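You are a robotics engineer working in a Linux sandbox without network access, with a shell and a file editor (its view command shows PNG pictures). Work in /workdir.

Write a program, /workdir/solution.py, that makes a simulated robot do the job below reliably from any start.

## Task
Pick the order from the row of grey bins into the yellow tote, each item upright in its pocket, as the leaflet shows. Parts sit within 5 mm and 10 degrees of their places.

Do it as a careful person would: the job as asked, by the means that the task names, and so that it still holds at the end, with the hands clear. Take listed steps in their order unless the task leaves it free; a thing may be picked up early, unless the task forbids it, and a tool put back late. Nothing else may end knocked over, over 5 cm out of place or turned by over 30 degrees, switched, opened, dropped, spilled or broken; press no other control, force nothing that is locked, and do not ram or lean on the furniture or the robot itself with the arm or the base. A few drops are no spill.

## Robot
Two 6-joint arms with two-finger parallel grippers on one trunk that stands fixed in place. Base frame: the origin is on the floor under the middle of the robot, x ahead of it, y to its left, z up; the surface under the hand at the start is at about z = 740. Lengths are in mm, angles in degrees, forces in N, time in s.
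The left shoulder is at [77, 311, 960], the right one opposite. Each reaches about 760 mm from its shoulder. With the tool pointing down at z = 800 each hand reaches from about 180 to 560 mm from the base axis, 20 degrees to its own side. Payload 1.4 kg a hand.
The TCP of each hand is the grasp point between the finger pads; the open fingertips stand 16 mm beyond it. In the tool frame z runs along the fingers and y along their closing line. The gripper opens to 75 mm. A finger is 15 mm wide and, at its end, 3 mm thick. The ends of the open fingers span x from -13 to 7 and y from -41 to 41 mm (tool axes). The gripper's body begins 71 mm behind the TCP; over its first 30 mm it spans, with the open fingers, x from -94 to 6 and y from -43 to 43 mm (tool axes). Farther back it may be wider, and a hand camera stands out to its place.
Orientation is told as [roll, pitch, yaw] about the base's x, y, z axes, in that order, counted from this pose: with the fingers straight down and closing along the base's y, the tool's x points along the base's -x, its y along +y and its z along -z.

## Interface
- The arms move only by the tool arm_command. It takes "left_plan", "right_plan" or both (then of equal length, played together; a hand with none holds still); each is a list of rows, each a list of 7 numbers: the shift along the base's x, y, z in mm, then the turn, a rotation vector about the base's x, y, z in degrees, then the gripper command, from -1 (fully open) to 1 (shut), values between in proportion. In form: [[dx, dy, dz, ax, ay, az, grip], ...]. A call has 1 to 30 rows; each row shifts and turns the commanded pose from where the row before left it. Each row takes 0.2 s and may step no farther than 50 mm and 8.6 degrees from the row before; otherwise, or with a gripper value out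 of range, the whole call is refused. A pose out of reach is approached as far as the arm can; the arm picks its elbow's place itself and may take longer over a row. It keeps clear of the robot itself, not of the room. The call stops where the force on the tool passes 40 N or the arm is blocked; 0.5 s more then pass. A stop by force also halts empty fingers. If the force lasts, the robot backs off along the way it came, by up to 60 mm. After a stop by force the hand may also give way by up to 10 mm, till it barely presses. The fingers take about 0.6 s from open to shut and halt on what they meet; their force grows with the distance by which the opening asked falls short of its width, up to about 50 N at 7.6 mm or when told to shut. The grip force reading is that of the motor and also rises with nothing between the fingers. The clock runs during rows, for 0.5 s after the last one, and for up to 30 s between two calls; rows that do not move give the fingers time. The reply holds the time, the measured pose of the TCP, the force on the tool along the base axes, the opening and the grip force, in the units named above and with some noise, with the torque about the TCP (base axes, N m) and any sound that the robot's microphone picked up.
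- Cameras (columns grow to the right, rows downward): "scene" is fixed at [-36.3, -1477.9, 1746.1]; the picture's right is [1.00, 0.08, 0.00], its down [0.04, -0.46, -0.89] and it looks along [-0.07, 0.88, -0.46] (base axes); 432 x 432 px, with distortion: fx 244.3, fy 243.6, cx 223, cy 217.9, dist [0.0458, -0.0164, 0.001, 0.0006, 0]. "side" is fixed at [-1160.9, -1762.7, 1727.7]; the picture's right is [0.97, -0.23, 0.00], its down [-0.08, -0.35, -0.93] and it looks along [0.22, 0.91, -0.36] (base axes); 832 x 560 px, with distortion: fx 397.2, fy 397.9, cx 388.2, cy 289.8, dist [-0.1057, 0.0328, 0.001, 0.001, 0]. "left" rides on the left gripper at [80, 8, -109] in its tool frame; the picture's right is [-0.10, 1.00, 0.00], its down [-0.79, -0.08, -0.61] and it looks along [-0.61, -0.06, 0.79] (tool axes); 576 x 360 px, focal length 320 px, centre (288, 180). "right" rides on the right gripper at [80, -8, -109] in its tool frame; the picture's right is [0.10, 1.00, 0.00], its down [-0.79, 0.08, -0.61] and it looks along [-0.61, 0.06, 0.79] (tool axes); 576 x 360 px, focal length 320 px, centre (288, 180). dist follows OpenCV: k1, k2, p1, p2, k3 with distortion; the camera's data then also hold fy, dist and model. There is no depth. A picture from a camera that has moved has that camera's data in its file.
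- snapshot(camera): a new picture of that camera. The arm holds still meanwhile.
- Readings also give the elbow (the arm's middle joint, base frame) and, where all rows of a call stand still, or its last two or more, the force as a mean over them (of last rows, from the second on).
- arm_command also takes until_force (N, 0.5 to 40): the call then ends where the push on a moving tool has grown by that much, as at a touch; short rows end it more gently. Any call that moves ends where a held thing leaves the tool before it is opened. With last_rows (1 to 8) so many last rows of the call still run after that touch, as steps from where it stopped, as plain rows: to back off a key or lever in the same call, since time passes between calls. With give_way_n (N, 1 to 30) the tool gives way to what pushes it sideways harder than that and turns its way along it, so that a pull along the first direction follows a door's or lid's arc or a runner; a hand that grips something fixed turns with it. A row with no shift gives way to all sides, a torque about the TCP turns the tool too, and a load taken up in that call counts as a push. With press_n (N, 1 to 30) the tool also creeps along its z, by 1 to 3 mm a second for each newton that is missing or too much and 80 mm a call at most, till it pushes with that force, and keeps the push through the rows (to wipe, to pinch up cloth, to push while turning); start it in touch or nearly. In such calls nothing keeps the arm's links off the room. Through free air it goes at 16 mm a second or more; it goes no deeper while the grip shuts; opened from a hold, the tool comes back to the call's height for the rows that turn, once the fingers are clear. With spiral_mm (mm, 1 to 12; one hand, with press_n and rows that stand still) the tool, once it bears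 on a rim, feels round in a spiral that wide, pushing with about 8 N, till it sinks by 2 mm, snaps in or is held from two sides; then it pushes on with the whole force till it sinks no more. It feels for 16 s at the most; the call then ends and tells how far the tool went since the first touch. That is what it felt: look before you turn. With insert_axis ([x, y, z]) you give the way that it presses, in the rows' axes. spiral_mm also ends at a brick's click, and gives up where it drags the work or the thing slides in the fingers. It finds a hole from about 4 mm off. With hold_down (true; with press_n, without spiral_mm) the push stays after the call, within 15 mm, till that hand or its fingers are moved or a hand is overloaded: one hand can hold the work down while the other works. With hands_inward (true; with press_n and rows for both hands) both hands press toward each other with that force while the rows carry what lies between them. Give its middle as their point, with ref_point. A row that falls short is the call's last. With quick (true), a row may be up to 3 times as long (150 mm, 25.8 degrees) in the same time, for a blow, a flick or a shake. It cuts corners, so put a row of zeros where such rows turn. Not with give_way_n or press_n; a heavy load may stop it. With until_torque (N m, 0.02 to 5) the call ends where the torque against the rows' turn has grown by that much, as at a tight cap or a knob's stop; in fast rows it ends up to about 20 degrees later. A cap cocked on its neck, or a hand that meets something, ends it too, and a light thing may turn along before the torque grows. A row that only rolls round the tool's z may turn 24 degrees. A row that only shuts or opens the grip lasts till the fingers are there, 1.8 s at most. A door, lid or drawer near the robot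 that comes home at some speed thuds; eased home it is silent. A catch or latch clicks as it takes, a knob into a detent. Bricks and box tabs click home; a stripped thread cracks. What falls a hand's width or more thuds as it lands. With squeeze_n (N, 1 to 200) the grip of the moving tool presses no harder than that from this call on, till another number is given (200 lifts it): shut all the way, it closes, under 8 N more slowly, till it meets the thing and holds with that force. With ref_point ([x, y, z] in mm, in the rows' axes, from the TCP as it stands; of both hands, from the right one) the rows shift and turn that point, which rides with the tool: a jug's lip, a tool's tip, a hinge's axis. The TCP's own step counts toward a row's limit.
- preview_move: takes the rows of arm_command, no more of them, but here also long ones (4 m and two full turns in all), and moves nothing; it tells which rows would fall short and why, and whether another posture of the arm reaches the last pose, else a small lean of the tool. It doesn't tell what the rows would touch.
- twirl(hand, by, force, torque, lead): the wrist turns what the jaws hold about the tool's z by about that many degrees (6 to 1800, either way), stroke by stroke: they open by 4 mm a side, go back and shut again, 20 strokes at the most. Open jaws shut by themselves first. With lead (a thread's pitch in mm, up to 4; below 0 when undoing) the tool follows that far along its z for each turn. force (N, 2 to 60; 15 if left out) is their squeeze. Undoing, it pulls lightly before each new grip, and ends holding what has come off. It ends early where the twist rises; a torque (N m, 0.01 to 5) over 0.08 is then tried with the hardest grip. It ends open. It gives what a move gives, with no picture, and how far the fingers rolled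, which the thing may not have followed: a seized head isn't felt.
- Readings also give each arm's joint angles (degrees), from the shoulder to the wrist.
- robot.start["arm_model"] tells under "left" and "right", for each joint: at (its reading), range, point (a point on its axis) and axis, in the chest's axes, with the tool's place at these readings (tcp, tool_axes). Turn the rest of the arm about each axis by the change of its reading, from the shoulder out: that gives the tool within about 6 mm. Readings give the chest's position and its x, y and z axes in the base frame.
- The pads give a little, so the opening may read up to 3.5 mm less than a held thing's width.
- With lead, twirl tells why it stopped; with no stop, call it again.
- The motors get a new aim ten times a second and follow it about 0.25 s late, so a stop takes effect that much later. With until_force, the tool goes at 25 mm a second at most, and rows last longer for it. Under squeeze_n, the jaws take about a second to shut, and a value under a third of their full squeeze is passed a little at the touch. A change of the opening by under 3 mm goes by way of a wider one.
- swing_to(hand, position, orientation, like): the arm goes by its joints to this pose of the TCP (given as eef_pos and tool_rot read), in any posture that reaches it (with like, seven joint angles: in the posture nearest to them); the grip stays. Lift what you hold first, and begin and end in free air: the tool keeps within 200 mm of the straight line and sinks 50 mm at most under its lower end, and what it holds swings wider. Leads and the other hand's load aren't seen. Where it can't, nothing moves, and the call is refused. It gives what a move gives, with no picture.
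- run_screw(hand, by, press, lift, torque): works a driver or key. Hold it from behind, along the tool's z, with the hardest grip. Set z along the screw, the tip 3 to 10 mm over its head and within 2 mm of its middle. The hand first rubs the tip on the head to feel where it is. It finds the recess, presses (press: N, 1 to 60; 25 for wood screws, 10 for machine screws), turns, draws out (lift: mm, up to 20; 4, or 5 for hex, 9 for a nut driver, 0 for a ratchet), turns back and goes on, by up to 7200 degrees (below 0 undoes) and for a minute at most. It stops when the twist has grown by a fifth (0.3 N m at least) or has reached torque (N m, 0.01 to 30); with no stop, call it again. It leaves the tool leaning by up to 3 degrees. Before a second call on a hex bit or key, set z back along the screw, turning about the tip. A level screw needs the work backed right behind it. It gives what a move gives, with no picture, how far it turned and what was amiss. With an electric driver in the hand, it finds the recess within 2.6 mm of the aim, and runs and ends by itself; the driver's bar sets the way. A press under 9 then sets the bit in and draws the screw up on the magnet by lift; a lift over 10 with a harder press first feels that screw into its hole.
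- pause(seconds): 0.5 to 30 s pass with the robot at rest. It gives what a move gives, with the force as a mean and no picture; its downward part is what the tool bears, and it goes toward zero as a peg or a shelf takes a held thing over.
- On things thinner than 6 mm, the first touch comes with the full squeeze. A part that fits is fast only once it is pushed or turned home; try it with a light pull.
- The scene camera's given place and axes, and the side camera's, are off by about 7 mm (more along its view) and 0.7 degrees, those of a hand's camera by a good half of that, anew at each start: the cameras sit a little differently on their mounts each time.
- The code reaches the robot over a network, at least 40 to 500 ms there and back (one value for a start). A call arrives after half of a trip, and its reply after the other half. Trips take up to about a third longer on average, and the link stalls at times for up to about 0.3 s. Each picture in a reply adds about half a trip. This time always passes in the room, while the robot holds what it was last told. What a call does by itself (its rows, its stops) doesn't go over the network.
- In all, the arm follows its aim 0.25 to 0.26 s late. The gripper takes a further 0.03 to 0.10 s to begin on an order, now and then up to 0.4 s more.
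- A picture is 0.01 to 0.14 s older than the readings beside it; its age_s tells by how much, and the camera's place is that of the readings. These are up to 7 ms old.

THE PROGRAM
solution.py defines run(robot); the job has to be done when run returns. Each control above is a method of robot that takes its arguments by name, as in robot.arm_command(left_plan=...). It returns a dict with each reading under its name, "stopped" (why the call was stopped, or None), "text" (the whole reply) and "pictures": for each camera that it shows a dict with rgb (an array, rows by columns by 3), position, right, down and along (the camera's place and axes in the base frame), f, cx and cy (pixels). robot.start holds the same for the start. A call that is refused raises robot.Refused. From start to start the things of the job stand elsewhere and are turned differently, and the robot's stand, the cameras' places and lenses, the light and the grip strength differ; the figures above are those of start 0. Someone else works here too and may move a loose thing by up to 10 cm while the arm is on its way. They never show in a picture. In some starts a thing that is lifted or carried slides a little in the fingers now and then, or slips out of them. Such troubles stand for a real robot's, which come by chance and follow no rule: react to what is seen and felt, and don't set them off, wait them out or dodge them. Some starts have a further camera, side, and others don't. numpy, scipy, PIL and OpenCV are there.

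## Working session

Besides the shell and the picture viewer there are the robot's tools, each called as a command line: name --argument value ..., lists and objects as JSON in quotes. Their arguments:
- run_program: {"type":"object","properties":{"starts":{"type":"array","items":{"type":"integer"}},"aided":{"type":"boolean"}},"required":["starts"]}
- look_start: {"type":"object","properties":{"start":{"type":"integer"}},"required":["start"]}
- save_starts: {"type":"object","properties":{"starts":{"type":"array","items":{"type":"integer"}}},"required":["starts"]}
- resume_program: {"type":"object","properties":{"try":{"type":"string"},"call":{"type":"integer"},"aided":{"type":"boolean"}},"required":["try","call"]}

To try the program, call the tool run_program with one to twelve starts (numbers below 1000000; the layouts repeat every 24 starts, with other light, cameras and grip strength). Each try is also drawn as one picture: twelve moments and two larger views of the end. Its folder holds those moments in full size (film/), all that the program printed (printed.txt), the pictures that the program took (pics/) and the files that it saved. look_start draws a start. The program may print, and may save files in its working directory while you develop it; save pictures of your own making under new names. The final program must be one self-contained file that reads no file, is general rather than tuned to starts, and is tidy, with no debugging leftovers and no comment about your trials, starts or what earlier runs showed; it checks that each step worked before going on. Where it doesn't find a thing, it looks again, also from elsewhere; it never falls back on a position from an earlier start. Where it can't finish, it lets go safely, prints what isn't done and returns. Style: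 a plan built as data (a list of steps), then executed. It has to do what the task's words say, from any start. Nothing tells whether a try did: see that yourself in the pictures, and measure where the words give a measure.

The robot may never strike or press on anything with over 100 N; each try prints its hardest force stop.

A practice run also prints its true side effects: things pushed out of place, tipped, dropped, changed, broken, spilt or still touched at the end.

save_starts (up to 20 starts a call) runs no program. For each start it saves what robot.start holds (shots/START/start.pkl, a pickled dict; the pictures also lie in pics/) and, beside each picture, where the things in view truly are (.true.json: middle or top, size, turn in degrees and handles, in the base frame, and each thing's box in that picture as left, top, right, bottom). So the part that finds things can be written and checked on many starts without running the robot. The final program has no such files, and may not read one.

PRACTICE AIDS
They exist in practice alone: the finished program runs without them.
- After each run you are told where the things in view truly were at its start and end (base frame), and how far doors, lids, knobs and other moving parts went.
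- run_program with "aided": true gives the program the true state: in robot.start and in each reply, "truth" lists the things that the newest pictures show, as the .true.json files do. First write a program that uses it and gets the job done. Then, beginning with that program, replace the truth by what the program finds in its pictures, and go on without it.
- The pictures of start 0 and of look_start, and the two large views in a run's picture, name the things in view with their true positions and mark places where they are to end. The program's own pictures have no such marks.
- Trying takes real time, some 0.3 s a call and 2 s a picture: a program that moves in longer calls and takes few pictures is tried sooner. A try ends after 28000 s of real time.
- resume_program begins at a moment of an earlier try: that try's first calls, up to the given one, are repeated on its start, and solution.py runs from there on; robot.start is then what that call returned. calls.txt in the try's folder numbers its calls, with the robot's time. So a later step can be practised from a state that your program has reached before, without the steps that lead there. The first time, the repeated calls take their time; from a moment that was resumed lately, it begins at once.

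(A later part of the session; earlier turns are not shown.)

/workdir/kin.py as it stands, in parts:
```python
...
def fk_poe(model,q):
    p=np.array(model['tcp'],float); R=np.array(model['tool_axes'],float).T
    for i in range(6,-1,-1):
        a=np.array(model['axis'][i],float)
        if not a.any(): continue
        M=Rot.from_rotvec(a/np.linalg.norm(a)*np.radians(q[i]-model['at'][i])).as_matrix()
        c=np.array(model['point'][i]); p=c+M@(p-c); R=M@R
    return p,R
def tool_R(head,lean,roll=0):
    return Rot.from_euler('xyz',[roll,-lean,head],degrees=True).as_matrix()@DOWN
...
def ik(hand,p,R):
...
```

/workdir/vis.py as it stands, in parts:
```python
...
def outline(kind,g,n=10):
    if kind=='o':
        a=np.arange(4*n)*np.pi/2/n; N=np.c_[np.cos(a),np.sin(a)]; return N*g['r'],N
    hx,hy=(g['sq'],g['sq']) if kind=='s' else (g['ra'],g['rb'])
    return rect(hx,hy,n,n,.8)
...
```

```bash
cd /workdir; cut -d' ' -f5- runs/009_start18/out.txt | sed 's/[0-9.]\+/N/g' | sort | uniq -c | sort -rn | cut -c1-330 | head; python3 - <<'E'
from kin import *
L=open('runs/009_start18/out.txt').read().strip().split('\n')
cur=None
for l in L:
    a=l.split(' ',4); lean,hd,y,x=map(int,a[:4])
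    if (lean,hd,y)!=cur: print('\n',(lean,hd,y),end=': '); cur=(lean,hd,y)
    q=ik('right',np.array([x,y,812.]),tool_R(hd,lean))
    good=q is not None and abs(q[0][4])<88 and q[0][3]<175 and abs(q[0][6])<118
    print(('x' if 'short' in a[4] and 'row' in a[4] and 'No row' not in a[4] and 'no row' not in a[4] else '.') if good else '-',end='')
E
```

```text
     99 every row is in reach
     17 right hand would fall short: row N (row N: the arm would meet the robot's body; short by N mm and N degrees; no clear posture reaches the last pose from here)
     13 right hand would fall short: row N (row N: the arm would meet the robot's body; short by N mm and N degrees; no clear posture reaches the last pose from here; it does with the tool turned by [-N, N, -N] degrees about the base axes)
     12 right hand would fall short: row N (row N: the arm would meet the robot's body; short by N mm and N degrees; no clear posture reaches the last pose from here; it does with the tool turned by [-N, N, N] degrees about the base axes)
      9 right hand would fall short: row N (row N: the arm would meet the robot's body; short by N mm and N degrees; no clear posture reaches the last pose from here; it does with the tool turned by [N, N, N] degrees about the base axes)
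      8 right hand would fall short: row N, N (row N: the arm would meet the robot's body; short by N mm and N degrees; no clear posture reaches the last pose from here)
      3 right hand would fall short: row N, N (row N: joint N at its end (N is at the shoulder); short by N mm and N degrees; no clear posture reaches the last pose from here; it does with the tool turned by [-N, N, N] degrees about the base axes)
      2 right hand would fall short: row N, N (row N: the arm would meet the robot's body; short by N mm and N degrees; no clear posture reaches the last pose from here; it does with the tool turned by [N, N, N] degrees about the base axes)
      2 right hand would fall short: row N, N (row N: joint N at its end (N is at the shoulder); short by N mm and N degrees; no clear posture reaches the last pose from here)
      1 right hand would fall short: row N, N (row N: the arm would meet the robot's body; short by N mm and N degrees; no clear posture reaches the last pose from here; it does with the tool turned by [-N, N, -N] degrees about the base axes)

 (0, 0, -450): ......
 (0, 0, -250): .....x
 (0, 0, -100): ......
 (0, 0, 0): ......
 (30, 0, -450): .....x
 (30, 0, -250): ...xxx
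 (30, 0, -100): ...x.x
 (30, 0, 0): ...xxx
 (45, 0, -450): .....x
 (45, 0, -250): ..x---
 (45, 0, -100): ..xxxx
 (45, 0, 0): ..xxxx
 (60, 0, -450): ....xx
 (60, 0, -250): .-----
 (60, 0, -100): ..xxxx
 (60, 0, 0): ..xxxx
 (30, 40, -450): ....xx
 (30, 40, -250): ....xx
 (30, 40, -100): ....xx
 (30, 40, 0): ...xxx
 (45, 40, -450): ....x-
 (45, 40, -250): ...x--
 (45, 40, -100): ...xxx
 (45, 40, 0): ...xxx
 (20, 90, -450): ------
 (20, 90, -250): ....xx
 (20, 90, -100): ....xx
 (20, 90, 0): ....xx
```

```bash
cd /workdir
mkdir -p src; cat > src/a_base.py <<'E'
"""Pick an order from the grey bins into the pockets of the yellow tote.

The hand cameras are calibrated on the tote, the table is surveyed, and a list of steps that
follows the leaflet is carried out. Every grasp and every release is planned against a model of
what stands on the table, aimed with a fresh picture and checked afterwards.

Lengths are in mm and angles in degrees. A pose is a 4 x 4 matrix. Poses are true poses in the
base frame unless they are called "read", which is what the motors tell and are told.
"""
from collections import namedtuple
from dataclasses import dataclass

import cv2
import numpy as np
from scipy.optimize import least_squares
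from scipy.spatial.transform import Rotation

# ---------------------------------------------------------------------------------------------
# The job
# ---------------------------------------------------------------------------------------------

Kind = namedtuple("Kind", "name half height round hue")

VITAMIN = Kind("vitamin jar", (22, 22), 86, True, 26)
LIGHTS = Kind("fairy light box", (22, 22), 90, False, 212)
MINT = Kind("mint tin", (22, 22), 86, True, 135)
CRAYON = Kind("crayon box", (26, 14), 92, False, 3)
ZINC = Kind("zinc jar", (22, 22), 86, True, 272)
LIQUORICE = Kind("liquorice tin", (22, 22), 86, True, None)
BULB = Kind("bulb box", (21, 21), 78, False, None)
CHALK = Kind("chalk box", (25, 13), 84, False, 47)
BIN = Kind("bin", (97, 72), 65, False, None)
TOTE = Kind("tote", (179.1, 92.9), 41.4, False, 55)
OTHER_GOODS = (ZINC, LIQUORICE, BULB, CHALK)

# The leaflet's steps in their order: the goods, and their pockets as (column, row). Columns
# count from the tote's middle toward the box pockets, row 1 is the one with the square pockets.
LEAFLET = (
    (VITAMIN, ((-2, 1), (-1, 1), (0, -1))),
    (LIGHTS, ((1, 1), (2, 1))),
    (MINT, ((-2, -1), (-1, -1), (0, 1))),
    (CRAYON, ((1, -1), (2, -1))),
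)
POCKETS = {pocket: kind for kind, pockets in LEAFLET for pocket in pockets}

TABLE = 740.0
FLOOR = 4.2                     # of a bin or the tote, above the table
BIN_WALL = 7.0
POCKET_PITCH = (69.0, 43.0)
POCKET_PLAY = 1.8
FOAM_TOP = 32.1
CHAMFER = 3.1
TOTE_INSIDE = (172.6, 85.95)


class Failure(Exception):
    """A step did not work."""


@dataclass(eq=False)
class Thing:
    """Something on the table; its pose is that of the middle of its foot."""
    kind: Kind
    pose: np.ndarray
    pocket: tuple = None

    @property
    def xy(self):
        return self.pose[:2, 3]

    @property
    def yaw(self):
        return yaw_of(self.pose)


# ---------------------------------------------------------------------------------------------
# Geometry
# ---------------------------------------------------------------------------------------------

def turn(axis, angle):
    """The pose that turns about axis 0, 1 or 2; the angle may be an array."""
    angle = np.radians(angle)
    pose = np.tile(np.eye(4), np.shape(angle) + (1, 1))
    i, j = (axis + 1) % 3, (axis + 2) % 3
    pose[..., i, i] = pose[..., j, j] = np.cos(angle)
    pose[..., j, i] = np.sin(angle)
    pose[..., i, j] = -np.sin(angle)
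    return pose


def shift(x=0.0, y=0.0, z=0.0):
    offset = np.stack(np.broadcast_arrays(x, y, z), -1)
    pose = np.tile(np.eye(4), offset.shape[:-1] + (1, 1))
    pose[..., :3, 3] = offset
    return pose


def nudge(six):
    """The pose made of a shift and a rotation vector."""
    pose = np.eye(4)
    pose[:3, 3] = six[:3]
    pose[:3, :3] = cv2.Rodrigues(np.radians(np.asarray(six[3:6], float)))[0]
    return pose


def six_of(pose):
    return np.concatenate([pose[..., :3, 3],
                           Rotation.from_matrix(pose[..., :3, :3]).as_rotvec(degrees=True)], -1)


def inverse(pose):
    return np.linalg.inv(pose)


def carry(pose, points):
    return points @ np.swapaxes(pose[..., :3, :3], -1, -2) + pose[..., None, :3, 3]


def yaw_of(pose):
    return np.degrees(np.arctan2(pose[..., 1, 0], pose[..., 0, 0]))


def tilt_of(pose):
    return np.degrees(np.arccos(np.clip(pose[..., 2, 2], -1, 1)))


def wrap(angle, period=360.0):
    return (angle + period / 2) % period - period / 2


def standing(x, y, z, yaw):
    return shift(x, y, z) @ turn(2, yaw)


def tool_pose(x, y, z, heading, lean):
    """The fingers close level and lean from straight down toward the heading."""
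    return standing(x, y, z, heading) @ turn(1, 180.0 - np.asarray(lean))


def outline_distance(kind, points):
    """Signed distance of points, given in a thing's own frame, from its outline."""
    if kind.round:
        return np.hypot(points[..., 0], points[..., 1]) - kind.half[0]
    return box_distance(abs(points[..., 0]) - kind.half[0], abs(points[..., 1]) - kind.half[1])


def box_distance(a, b):
    return np.hypot(np.maximum(a, 0), np.maximum(b, 0)) + np.minimum(np.maximum(a, b), 0)


def solid_distance(thing, points):
    """Signed distance of points from a thing; bins and the tote are hollow."""
    local = (points - thing.pose[:3, 3]) @ thing.pose[:3, :3]
    side, height = outline_distance(thing.kind, local), local[..., 2]
    above = height - thing.kind.height
    if thing.kind not in (BIN, TOTE):
        return box_distance(side, np.maximum(above, -height))
    rim = box_distance(abs(side + BIN_WALL / 2) - BIN_WALL / 2, above)
    return np.minimum(rim, box_distance(side, height - (FOAM_TOP if thing.kind is TOTE else FLOOR)))


def pocket_pose(tote_pose, pocket):
    return tote_pose @ shift(pocket[0] * POCKET_PITCH[0], pocket[1] * POCKET_PITCH[1], FLOOR)


# ---------------------------------------------------------------------------------------------
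# The arm's model. Joints: heading, shoulder, elbow, wrist pitch, wrist side, roll.
# ---------------------------------------------------------------------------------------------

SHOULDER_OUT, UPPER_ARM, FOREARM, ELBOW_BEND = 20.0, 264.0, 252.25, 13.76
WRIST, HAND, CRANK = 74.0, 166.3, 44.0
JOINT_LOW = np.array([-120.0, -88.0, 22.0, -88.0, -88.0, -118.0])
JOINT_HIGH = np.array([120.0, 118.0, 175.0, 88.0, 88.0, 118.0])
FULL_OPENING = 75.0


def forward_kinematics(q):
    """The tool's pose, from the point where the first joint's axis is at shoulder height."""
    heading, shoulder, elbow, pitch, side, roll = np.moveaxis(q, -1, 0)
    return (turn(2, heading) @ shift(SHOULDER_OUT) @ turn(1, shoulder) @ shift(z=UPPER_ARM)
            @ turn(1, elbow - ELBOW_BEND) @ shift(z=FOREARM) @ turn(1, pitch + ELBOW_BEND)
            @ shift(z=WRIST) @ turn(0, -side) @ turn(2, roll) @ shift(CRANK, 0, HAND))


def inverse_kinematics(pose):
    """The joints for a pose; beyond reach the elbow reads less than straight."""
    x, z = pose[..., :3, 0], pose[..., :3, 2]
    wrist = pose[..., :3, 3] - HAND * z - CRANK * x
    heading = np.arctan2(wrist[..., 1], wrist[..., 0])
    out = np.stack([np.cos(heading), np.sin(heading), 0 * heading], -1)
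    side = np.arcsin(np.clip(z[..., 1] * out[..., 0] - z[..., 0] * out[..., 1], -1, 1))
    slope = np.arctan2((z * out).sum(-1), z[..., 2]) % (2 * np.pi)
    far = (wrist * out).sum(-1) - SHOULDER_OUT - WRIST * np.sin(slope)
    high = wrist[..., 2] - WRIST * np.cos(slope)
    cosine = (far ** 2 + high ** 2 - UPPER_ARM ** 2 - FOREARM ** 2) / (2 * UPPER_ARM * FOREARM)
    bend = np.arccos(np.clip(cosine, -1, 1))
    shoulder = np.arctan2(far, high) - np.arctan2(FOREARM * np.sin(bend),
                                                  UPPER_ARM + FOREARM * np.cos(bend))
    level = np.cos(slope)[..., None] * out - np.sin(slope)[..., None] * np.array([0, 0, 1.0])
    roll = np.arctan2((x * np.cross(z, level)).sum(-1), (x * level).sum(-1))
    q = np.degrees(np.stack([heading, shoulder, bend, slope - shoulder - bend, side, roll], -1))
    q[..., 2] += ELBOW_BEND - 100 * np.maximum(cosine - 1, 0)
    q[..., 3] -= ELBOW_BEND
    return q
E
cat > t8.py <<'E'
exec(open('src/a_base.py').read())
import pickle
from kin import fk_poe
st=pickle.load(open('shots/0/start.pkl','rb'))
for h,s in(('left',1),('right',-1)):
  for q in ([10,50,0,50,40,110,30],[-20,70,0,30,30,70,-50]):
    p,R=fk_poe(st['arm_model'][h],q); T=np.eye(4); T[:3,:3]=R; T[:3,3]=p-[60,300*s,0]
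    k=inverse_kinematics(T); print(k.round(2),abs(forward_kinematics(k)-T).max().round(3))
print(tool_pose(0,0,0,0,30).round(2))
E
python3 t8.py
```

```text
[-10.    50.    50.01  39.99  20.01 -30.01] 0.007
[ 20.01  70.05  29.9   30.05 -20.    50.  ] 0.006
[ 10.    50.02  49.96  40.02 -20.    30.  ] 0.005
[-20.    70.04  29.91  30.05  20.   -50.  ] 0.005
[[-0.87  0.    0.5   0.  ]
 [ 0.    1.    0.    0.  ]
 [-0.5   0.   -0.87  0.  ]
 [ 0.    0.    0.    1.  ]]
```

```bash
cd /workdir && ls && cat src/a_base.py
```

```text
exp1.py
exp2.py
exp3.py
exp4.py
exp_head.py
kin.py
montage.py
pics
runs
shots
solution.py
src
start0
t1.py
t2.py
t3.py
t4.py
t5.py
t6.py
t7.py
t8.py
tmp
vis.py
"""Pick an order from the grey bins into the pockets of the yellow tote.

The hand cameras are calibrated on the tote, the table is surveyed, and a list of steps that
follows the leaflet is carried out. Every grasp and every release is planned against a model of
what stands on the table, aimed with a fresh picture and checked afterwards.

Lengths are in mm and angles in degrees. A pose is a 4 x 4 matrix. Poses are true poses in the
base frame unless they are called "read", which is what the motors tell and are told.
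"""
from collections import namedtuple
from dataclasses import dataclass

import cv2
import numpy as np
from scipy.optimize import least_squares
from scipy.spatial.transform import Rotation

# ---------------------------------------------------------------------------------------------
# The job
# ---------------------------------------------------------------------------------------------

Kind = namedtuple("Kind", "name half height round hue")

VITAMIN = Kind("vitamin jar", (22, 22), 86, True, 26)
LIGHTS = Kind("fairy light box", (22, 22), 90, False, 212)
MINT = Kind("mint tin", (22, 22), 86, True, 135)
CRAYON = Kind("crayon box", (26, 14), 92, False, 3)
ZINC = Kind("zinc jar", (22, 22), 86, True, 272)
LIQUORICE = Kind("liquorice tin", (22, 22), 86, True, None)
BULB = Kind("bulb box", (21, 21), 78, False, None)
CHALK = Kind("chalk box", (25, 13), 84, False, 47)
BIN = Kind("bin", (97, 72), 65, False, None)
TOTE = Kind("tote", (179.1, 92.9), 41.4, False, 55)
OTHER_GOODS = (ZINC, LIQUORICE, BULB, CHALK)

# The leaflet's steps in their order: the goods, and their pockets as (column, row). Columns
# count from the tote's middle toward the box pockets, row 1 is the one with the square pockets.
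LEAFLET = (
    (VITAMIN, ((-2, 1), (-1, 1), (0, -1))),
    (LIGHTS, ((1, 1), (2, 1))),
    (MINT, ((-2, -1), (-1, -1), (0, 1))),
    (CRAYON, ((1, -1), (2, -1))),
)
POCKETS = {pocket: kind for kind, pockets in LEAFLET for pocket in pockets}

TABLE = 740.0
FLOOR = 4.2                     # of a bin or the tote, above the table
BIN_WALL = 7.0
POCKET_PITCH = (69.0, 43.0)
POCKET_PLAY = 1.8
FOAM_TOP = 32.1
CHAMFER = 3.1
TOTE_INSIDE = (172.6, 85.95)


class Failure(Exception):
    """A step did not work."""


@dataclass(eq=False)
class Thing:
    """Something on the table; its pose is that of the middle of its foot."""
    kind: Kind
    pose: np.ndarray
    pocket: tuple = None

    @property
    def xy(self):
        return self.pose[:2, 3]

    @property
    def yaw(self):
        return yaw_of(self.pose)


# ---------------------------------------------------------------------------------------------
# Geometry
# ---------------------------------------------------------------------------------------------

def turn(axis, angle):
    """The pose that turns about axis 0, 1 or 2; the angle may be an array."""
    angle = np.radians(angle)
    pose = np.tile(np.eye(4), np.shape(angle) + (1, 1))
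    i, j = (axis + 1) % 3, (axis + 2) % 3
    pose[..., i, i] = pose[..., j, j] = np.cos(angle)
    pose[..., j, i] = np.sin(angle)
    pose[..., i, j] = -np.sin(angle)
    return pose


def shift(x=0.0, y=0.0, z=0.0):
    offset = np.stack(np.broadcast_arrays(x, y, z), -1)
    pose = np.tile(np.eye(4), offset.shape[:-1] + (1, 1))
    pose[..., :3, 3] = offset
    return pose


def nudge(six):
    """The pose made of a shift and a rotation vector."""
    pose = np.eye(4)
    pose[:3, 3] = six[:3]
    pose[:3, :3] = cv2.Rodrigues(np.radians(np.asarray(six[3:6], float)))[0]
    return pose


def six_of(pose):
    return np.concatenate([pose[..., :3, 3],
                           Rotation.from_matrix(pose[..., :3, :3]).as_rotvec(degrees=True)], -1)


def inverse(pose):
    return np.linalg.inv(pose)


def carry(pose, points):
    return points @ np.swapaxes(pose[..., :3, :3], -1, -2) + pose[..., None, :3, 3]


def yaw_of(pose):
    return np.degrees(np.arctan2(pose[..., 1, 0], pose[..., 0, 0]))


def tilt_of(pose):
    return np.degrees(np.arccos(np.clip(pose[..., 2, 2], -1, 1)))


def wrap(angle, period=360.0):
    return (angle + period / 2) % period - period / 2


def standing(x, y, z, yaw):
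    return shift(x, y, z) @ turn(2, yaw)


def tool_pose(x, y, z, heading, lean):
    """The fingers close level and lean from straight down toward the heading."""
    return standing(x, y, z, heading) @ turn(1, 180.0 - np.asarray(lean))


def outline_distance(kind, points):
    """Signed distance of points, given in a thing's own frame, from its outline."""
    if kind.round:
        return np.hypot(points[..., 0], points[..., 1]) - kind.half[0]
    return box_distance(abs(points[..., 0]) - kind.half[0], abs(points[..., 1]) - kind.half[1])


def box_distance(a, b):
    return np.hypot(np.maximum(a, 0), np.maximum(b, 0)) + np.minimum(np.maximum(a, b), 0)


def solid_distance(thing, points):
    """Signed distance of points from a thing; bins and the tote are hollow."""
    local = (points - thing.pose[:3, 3]) @ thing.pose[:3, :3]
    side, height = outline_distance(thing.kind, local), local[..., 2]
    above = height - thing.kind.height
    if thing.kind not in (BIN, TOTE):
        return box_distance(side, np.maximum(above, -height))
    rim = box_distance(abs(side + BIN_WALL / 2) - BIN_WALL / 2, above)
    return np.minimum(rim, box_distance(side, height - (FOAM_TOP if thing.kind is TOTE else FLOOR)))


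def pocket_pose(tote_pose, pocket):
    return tote_pose @ shift(pocket[0] * POCKET_PITCH[0], pocket[1] * POCKET_PITCH[1], FLOOR)


# ---------------------------------------------------------------------------------------------
# The arm's model. Joints: heading, shoulder, elbow, wrist pitch, wrist side, roll.
# ---------------------------------------------------------------------------------------------

SHOULDER_OUT, UPPER_ARM, FOREARM, ELBOW_BEND = 20.0, 264.0, 252.25, 13.76
WRIST, HAND, CRANK = 74.0, 166.3, 44.0
JOINT_LOW = np.array([-120.0, -88.0, 22.0, -88.0, -88.0, -118.0])
JOINT_HIGH = np.array([120.0, 118.0, 175.0, 88.0, 88.0, 118.0])
FULL_OPENING = 75.0


def forward_kinematics(q):
    """The tool's pose, from the point where the first joint's axis is at shoulder height."""
    heading, shoulder, elbow, pitch, side, roll = np.moveaxis(q, -1, 0)
    return (turn(2, heading) @ shift(SHOULDER_OUT) @ turn(1, shoulder) @ shift(z=UPPER_ARM)
            @ turn(1, elbow - ELBOW_BEND) @ shift(z=FOREARM) @ turn(1, pitch + ELBOW_BEND)
            @ shift(z=WRIST) @ turn(0, -side) @ turn(2, roll) @ shift(CRANK, 0, HAND))


def inverse_kinematics(pose):
    """The joints for a pose; beyond reach the elbow reads less than straight."""
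    x, z = pose[..., :3, 0], pose[..., :3, 2]
    wrist = pose[..., :3, 3] - HAND * z - CRANK * x
    heading = np.arctan2(wrist[..., 1], wrist[..., 0])
    out = np.stack([np.cos(heading), np.sin(heading), 0 * heading], -1)
    side = np.arcsin(np.clip(z[..., 1] * out[..., 0] - z[..., 0] * out[..., 1], -1, 1))
    slope = np.arctan2((z * out).sum(-1), z[..., 2]) % (2 * np.pi)
    far = (wrist * out).sum(-1) - SHOULDER_OUT - WRIST * np.sin(slope)
    high = wrist[..., 2] - WRIST * np.cos(slope)
    cosine = (far ** 2 + high ** 2 - UPPER_ARM ** 2 - FOREARM ** 2) / (2 * UPPER_ARM * FOREARM)
    bend = np.arccos(np.clip(cosine, -1, 1))
    shoulder = np.arctan2(far, high) - np.arctan2(FOREARM * np.sin(bend),
                                                  UPPER_ARM + FOREARM * np.cos(bend))
    level = np.cos(slope)[..., None] * out - np.sin(slope)[..., None] * np.array([0, 0, 1.0])
    roll = np.arctan2((x * np.cross(z, level)).sum(-1), (x * level).sum(-1))
    q = np.degrees(np.stack([heading, shoulder, bend, slope - shoulder - bend, side, roll], -1))
    q[..., 2] += ELBOW_BEND - 100 * np.maximum(cosine - 1, 0)
    q[..., 3] -= ELBOW_BEND
    return q
```

```bash
cd /workdir && cat vis.py && cat exp_head.py && cat t5.py
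```

```text
import numpy as np, cv2
from scipy.spatial.transform import Rotation as Rot
from scipy.ndimage import map_coordinates
def rotv(w): return cv2.Rodrigues(np.asarray(w,float))[0]
def rz(a):
    c,s=np.cos(np.radians(a)),np.sin(np.radians(a)); return np.array([[c,-s,0],[s,c,0],[0,0,1.]])
class Cam:
    def __init__(s,C,R,f=320.5,cx=287.5,cy=179.5): s.C=np.array(C,float); s.R=np.array(R,float); s.f=f; s.cx=cx; s.cy=cy
    @staticmethod
    def of(p):
        R=np.array([p['right'],p['down'],p['along']]); U,_,V=np.linalg.svd(R)
        return Cam(p['position'],U@V,p['f'],p['cx']-.5,p['cy']-.5)
    def px(s,P):
        q=(P-s.C)@s.R.T; z=np.maximum(q[...,2],1.)
        return np.stack([s.f*q[...,0]/z+s.cx,s.f*q[...,1]/z+s.cy],-1)
    def moved(s,d): return Cam(s.C+d[:3],s.R@rotv(d[3:6]).T,s.f,s.cx,s.cy)
G=dict(px=69.,py=43.,r=23.7,sq=23.8,ra=27.75,rb=15.85,zc=29.,ch=3.1,zt=32.1,zf=4.2,ix=172.6,iy=85.95,ox=179.1,oy=92.9,zr=41.4)
def outline(kind,g,n=10):
    if kind=='o':
        a=np.arange(4*n)*np.pi/2/n; N=np.c_[np.cos(a),np.sin(a)]; return N*g['r'],N
    hx,hy=(g['sq'],g['sq']) if kind=='s' else (g['ra'],g['rb'])
    return rect(hx,hy,n,n,.8)
def rect(hx,hy,nx,ny,k=.97):
    tx=np.linspace(-k,k,nx); ty=np.linspace(-k,k,ny); P=[];N=[]
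    for s in(1,-1):
        P+=[np.c_[tx*hx,np.full(nx,s*hy)],np.c_[np.full(ny,s*hx),ty*hy]]; N+=[np.tile([0,s],(nx,1)),np.tile([s,0],(ny,1))]
    return np.vstack(P),np.vstack(N).astype(float)
def sdf(kind,g,q):
    if kind=='o': return np.hypot(q[:,0],q[:,1])-g['r']
    hx,hy=(g['sq'],g['sq']) if kind=='s' else (g['ra'],g['rb'])
    return np.maximum(abs(q[:,0])-hx,abs(q[:,1])-hy)
def atz(C,P,z): return (P+(C-P)*((z-P[:,2])/(C[2]-P[:,2]))[:,None])[:,:2]
def tote_edges(C,g=G):
    """points, normals pointing from yellow to other, keep mask, group"""
    Ps=[];Ns=[];Ks=[];Gs=[]
    def add(P,z,N,K,gr): Ps.append(np.c_[P,np.full(len(P),z)]);Ns.append(np.c_[N,np.zeros(len(P))]);Ks.append(K);Gs.append(np.full(len(P),gr))
    def over(P3):
        q=atz(C,P3,g['zr']); return (abs(q[:,0])<g['ix']-3)&(abs(q[:,1])<g['iy']-3)
    for i in range(5):
        for j in(-1,1):
            kind='o' if i<3 else 's' if j>0 else 'r'; c=np.array([(i-2)*g['px'],j*g['py']])
            P,N=outline(kind,g)
            B=np.c_[P+c,np.full(len(P),g['zf'])]
            add(P+c,g['zf'],N,(sdf(kind,g,atz(C,B,g['zc'])-c)<-2)&(sdf(kind,g,atz(C,B,g['zt'])-c)<g['ch']-2)&over(B),0)
            T=np.c_[P+c,np.full(len(P),g['zc'])]
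            add(P+c,g['zc'],N,(sdf(kind,g,atz(C,T,g['zf'])-c)<-2)&(sdf(kind,g,atz(C,T,g['zt'])-c)<g['ch'])&over(T),1)
            T=np.c_[P+c+N*g['ch'],np.full(len(P),g['zt'])]
            add(P+c+N*g['ch'],g['zt'],N,(sdf(kind,g,atz(C,T,g['zf'])-c)<-2)&(sdf(kind,g,atz(C,T,g['zc'])-c)<0)&over(T),2)
    P,N=rect(g['ix'],g['iy'],60,30); near=((C[:2]-P)*N).sum(1)>0
    add(P,g['zr'],-N,near,3); add(P,g['zt'],-N,~near&(((C[:2]-P)*N).sum(1)<-10),4)
    P,N=rect(g['ox'],g['oy'],60,30); near=((C[:2]-P)*N).sum(1)>-5
    add(P,g['zr'],N,~near,5)
    return np.vstack(Ps),np.vstack(Ns),np.concatenate(Ks),np.concatenate(Gs)
def balance(rgb):
    im=cv2.GaussianBlur(rgb.astype('f4'),(0,0),.6); s=im[::4,::4].reshape(-1,3); s=s[s.sum(1)>120]
    w=np.ones(3)
    for th in(.35,.15,.08):
        t=s/w; m=(t.max(1)-t.min(1))/t.max(1)<th
        if m.sum()>50: w=np.median(s[m]/s[m].mean(1,keepdims=True),0)
    return im/w.astype('f4')
def yellow(im):
    r,g,b=im[...,0],im[...,1],im[...,2]
    return np.clip(np.minimum(r,g)-b-1.0*np.maximum(abs(r-g)-.15*(r+g)/2,0),0,None)
def normals2d(cam,P,N):
    T=np.cross(N,[0,0,1.]); p=cam.px(P); t=cam.px(P+T*.1)-p; o=cam.px(P+N*.1)-p
    n=np.c_[t[:,1],-t[:,0]]; n/=np.linalg.norm(n,axis=1,keepdims=True)+1e-12
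    return p,n*np.sign((n*o).sum(1))[:,None]
def find_edges(F,p,n,rng,thr):
    t=np.arange(-rng-1,rng+1.01,.5)
    X=(p[:,None,:]+n[:,None,:]*t[None,:,None]).astype('f4')
    v=cv2.remap(F,X[...,0],X[...,1],cv2.INTER_LINEAR,borderMode=cv2.BORDER_REPLICATE)
    d=(v[:,:-2]-v[:,2:]); t=t[1:-1]
    k=np.clip(np.argmax(d*(1-.5*(t/(rng+1))**2),1),1,len(t)-2); i=np.arange(len(p))
    a,b,c=d[i,k-1],d[i,k],d[i,k+1]
    off=t[k]+.5*np.clip(.5*(a-c)/np.minimum(a-2*b+c,-1e-6),-1,1)
    ok=(b>thr)&(b>=a*.97)&(b>=c*.97)&(p[:,0]>2)&(p[:,0]<F.shape[1]-3)&(p[:,1]>2)&(p[:,1]<F.shape[0]-3)
    return off,ok
def fit_cam(cam,F,g=G,ranges=(10,7,5,3,2,2)):
    for rng in ranges:
        P,N,K,_=tote_edges(cam.C,g); idx=np.flatnonzero(K); P,N=P[K],N[K]
        p,n=normals2d(cam,P,N); off,ok=find_edges(F,p,n,rng,5)
        P,n,tg,idx=P[ok],n[ok],(p+n*off[:,None])[ok],idx[ok]
        for it in range(4):
            r=((cam.px(P)-tg)*n).sum(1)
            J=np.stack([(((cam.moved(np.eye(6)[k]*e).px(P)-tg)*n).sum(1)-r)/e for k,e in enumerate([.01]*3+[1e-5]*3)],1)
            w=1/(1+(r/(.25*rng))**2)**2
            H=J.T@(J*w[:,None])+np.diag([1e-2]*3+[1]*3)
            cam=cam.moved(-np.linalg.solve(H,J.T@(w*r)))
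    r=((cam.px(P)-tg)*n).sum(1)
    return cam,dict(idx=idx,n=n,tg=tg,r=r,H=H)
def coarse(cam,F,g=G):
    P,N,K,_=tote_edges(cam.C,g); P,N=P[K],N[K]; best=(-1e9,)
    Fb=cv2.GaussianBlur(np.sqrt(F),(0,0),2.); gx=cv2.Sobel(Fb,-1,1,0); gy=cv2.Sobel(Fb,-1,0,1)
    for c in np.arange(-6,6.1,2):
      for a in np.arange(-7,7.1,.7):
        for b in np.arange(-7,7.1,.7):
            k=Cam(cam.C,rotv(np.radians([a,b,c]))@cam.R,cam.f,cam.cx,cam.cy)
            if a==-7 and b==-7: _,n=normals2d(cam,P,N)
            p=np.rint(k.px(P)).astype(int); m=(p[:,0]>=0)&(p[:,0]<576)&(p[:,1]>=0)&(p[:,1]<360); p=p[m]
            sc=-(gx[p[:,1],p[:,0]]*n[m,0]+gy[p[:,1],p[:,0]]*n[m,1]).sum()
            if sc>best[0]: best=(sc,k)
    return best[1]
import pickle
def meas(r,h):
    return np.array(r[h+'_eef_pos'],float), Rot.from_euler('xyz',r[h+'_tool_rot'],degrees=True).as_matrix()@DOWN
class X:
    def __init__(s,robot):
        s.robot=robot; s.r=robot.start; s.cmd={h:meas(s.r,h) for h in('left','right')}; s.g={'left':-1,'right':-1}; s.log=[]
        s.truth=list(robot.start.get('truth',[]))
    def rec(s,kind,h,o):
        s.r=o
        s.log.append(dict(kind=kind,hand=h,cmd=dict(s.cmd),**{k:v for k,v in o.items() if k!='text'}))
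    def go(s,h,p,R,g=None,still=2,step=40,**kw):
        if g is not None: s.g[h]=g
        g=s.g[h]
        p0,R0=s.cmd[h]
        d=np.array(p)-p0; w=Rot.from_matrix(R@R0.T).as_rotvec(degrees=True)
        n=int(max(1,np.ceil(np.linalg.norm(d)/step),np.ceil(np.linalg.norm(w)/7)))
        rows=[[*(d/n),*(w/n),g]]*n+[[0,0,0,0,0,0,g]]*still
        rows=[[float(x) for x in a] for a in rows]
        o=s.robot.arm_command(**{h+'_plan':rows},**kw)
        s.cmd[h]=(np.array(p,float),R)
        pm,Rm=meas(o,h)
        extra=[l for l in o['text'].split('\n') if not any(l.startswith(k) for k in('left_','right_','clock','chest')) and 'allow a turn' not in l and 'mean' not in l]
        if extra or o['stopped'] or np.linalg.norm(pm-p)>6: print(h,'cmd',np.round(p,1),'err',np.round(pm-p,1),np.round(Rot.from_matrix(Rm@R.T).as_rotvec(degrees=True),1),'F',o[h+'_wrist_force'],'w',o[h+'_width'],o['stopped'] or '',extra or '')
        s.rec('go',h,o)
        return o
    def snap(s,h):
        o=s.robot.snapshot(camera=h); s.rec('snap',h,o); return o
    def save(s):
        pickle.dump(s.log,open('log.pkl','wb'))
from t4 import *
def torques(A,Pt,p,R,load=0.):
    # point masses along the arm
    M=[(0,Pt[1],0),(1,(Pt[1]+Pt[2])/2,1.4),(2,(Pt[2]+Pt[3])/2,1.0),(3,(Pt[3]+Pt[4])/2,.45),(4,Pt[5],.4),(5,p+R@[-35,0,-95],.7),(5,p,load)]
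    tau=np.zeros(6)
    for k,c,m in M:
        for j in range(k+1): tau[j]+=A[j]@np.cross((c-Pt[j])/1000,[0,0,-9.81*m])
    return tau
IDX=[0,1,3,4,5,6]
def predict(m,d,x,feat):
    l=d['l'];h=l['hand']; rd=d['rd']; A,Pt,p,R=d['ch']; tau=d['tau']
    dq=x[:6]+x[12:18]*tau+x[18:24]*np.tanh(tau/.1)
    q=np.array(l[h+'_joint angles'],float); q[IDX]+=dq
    _,_,p2,R2=chain(m,q)
    E=R2@R.T; C=p2+E@(rd.C-p); Rc=rd.R@E.T
    return C+R2@x[6:9]+x[24:27], Rc@(R2@rotv(np.radians(x[9:12]))@R2.T).T
for name,sig in [('offs+mount',[3]*6+[3]*3+[.4]*3+[1e-4]*12+[1e-3]*3),('+flex',[3]*6+[3]*3+[.4]*3+[1]*6+[1e-4]*6+[1e-3]*3),('+flex+base',[3]*6+[3]*3+[.4]*3+[1]*6+[1e-4]*6+[3]*3)]:
  print(name); sig=np.array(sig)
  for run in ['005_start0','005_start4','005_start18']:
    st=pickle.load(open(f'shots/{run[9:]}/start.pkl','rb'))
    S=[d for d in D if d['run']==run and len(d['info']['r'])>230 and np.median(abs(d['info']['r']))<.25]
    for d in S:
        h=d['l']['hand']; d['ch']=chain(st['arm_model'][h],d['l'][h+'_joint angles']); d['tau']=torques(*d['ch'])
    def res(X,raw=False):
        o=[]; T=X[54:]
        for d in S:
            h=d['l']['hand']; x=X[:27] if h=='left' else X[27:54]
            C,Rc=predict(st['arm_model'][h],d,x,0)
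            Rt=rz(T[3])@d['Rt']; Co=Rt@d['cam'].C+d['c']+T[:3]; Ro=d['cam'].R@Rt.T
            o.append(np.r_[Co-C,Rot.from_matrix(Ro.T@Rc).as_rotvec(degrees=True)])
        o=np.array(o)
        if raw: return o
        return np.r_[(o/[.5,.5,.5,.12,.12,.12]).ravel(),X[:27]/sig,X[27:54]/sig,T/[.3,.3,1,.3]]
    X=least_squares(res,np.zeros(58),x_scale=np.r_[sig,sig,1,1,1,1],max_nfev=8).x
    print(' ',run,'rms',res(X,True).std(0),'tote',X[54:])
    for x in (X[:27],X[27:54]): print('     dq',x[:6],'mt',x[6:12],'fl',x[12:18],'b',x[24:])
print(S[0]['tau'],S[8]['tau'])
```

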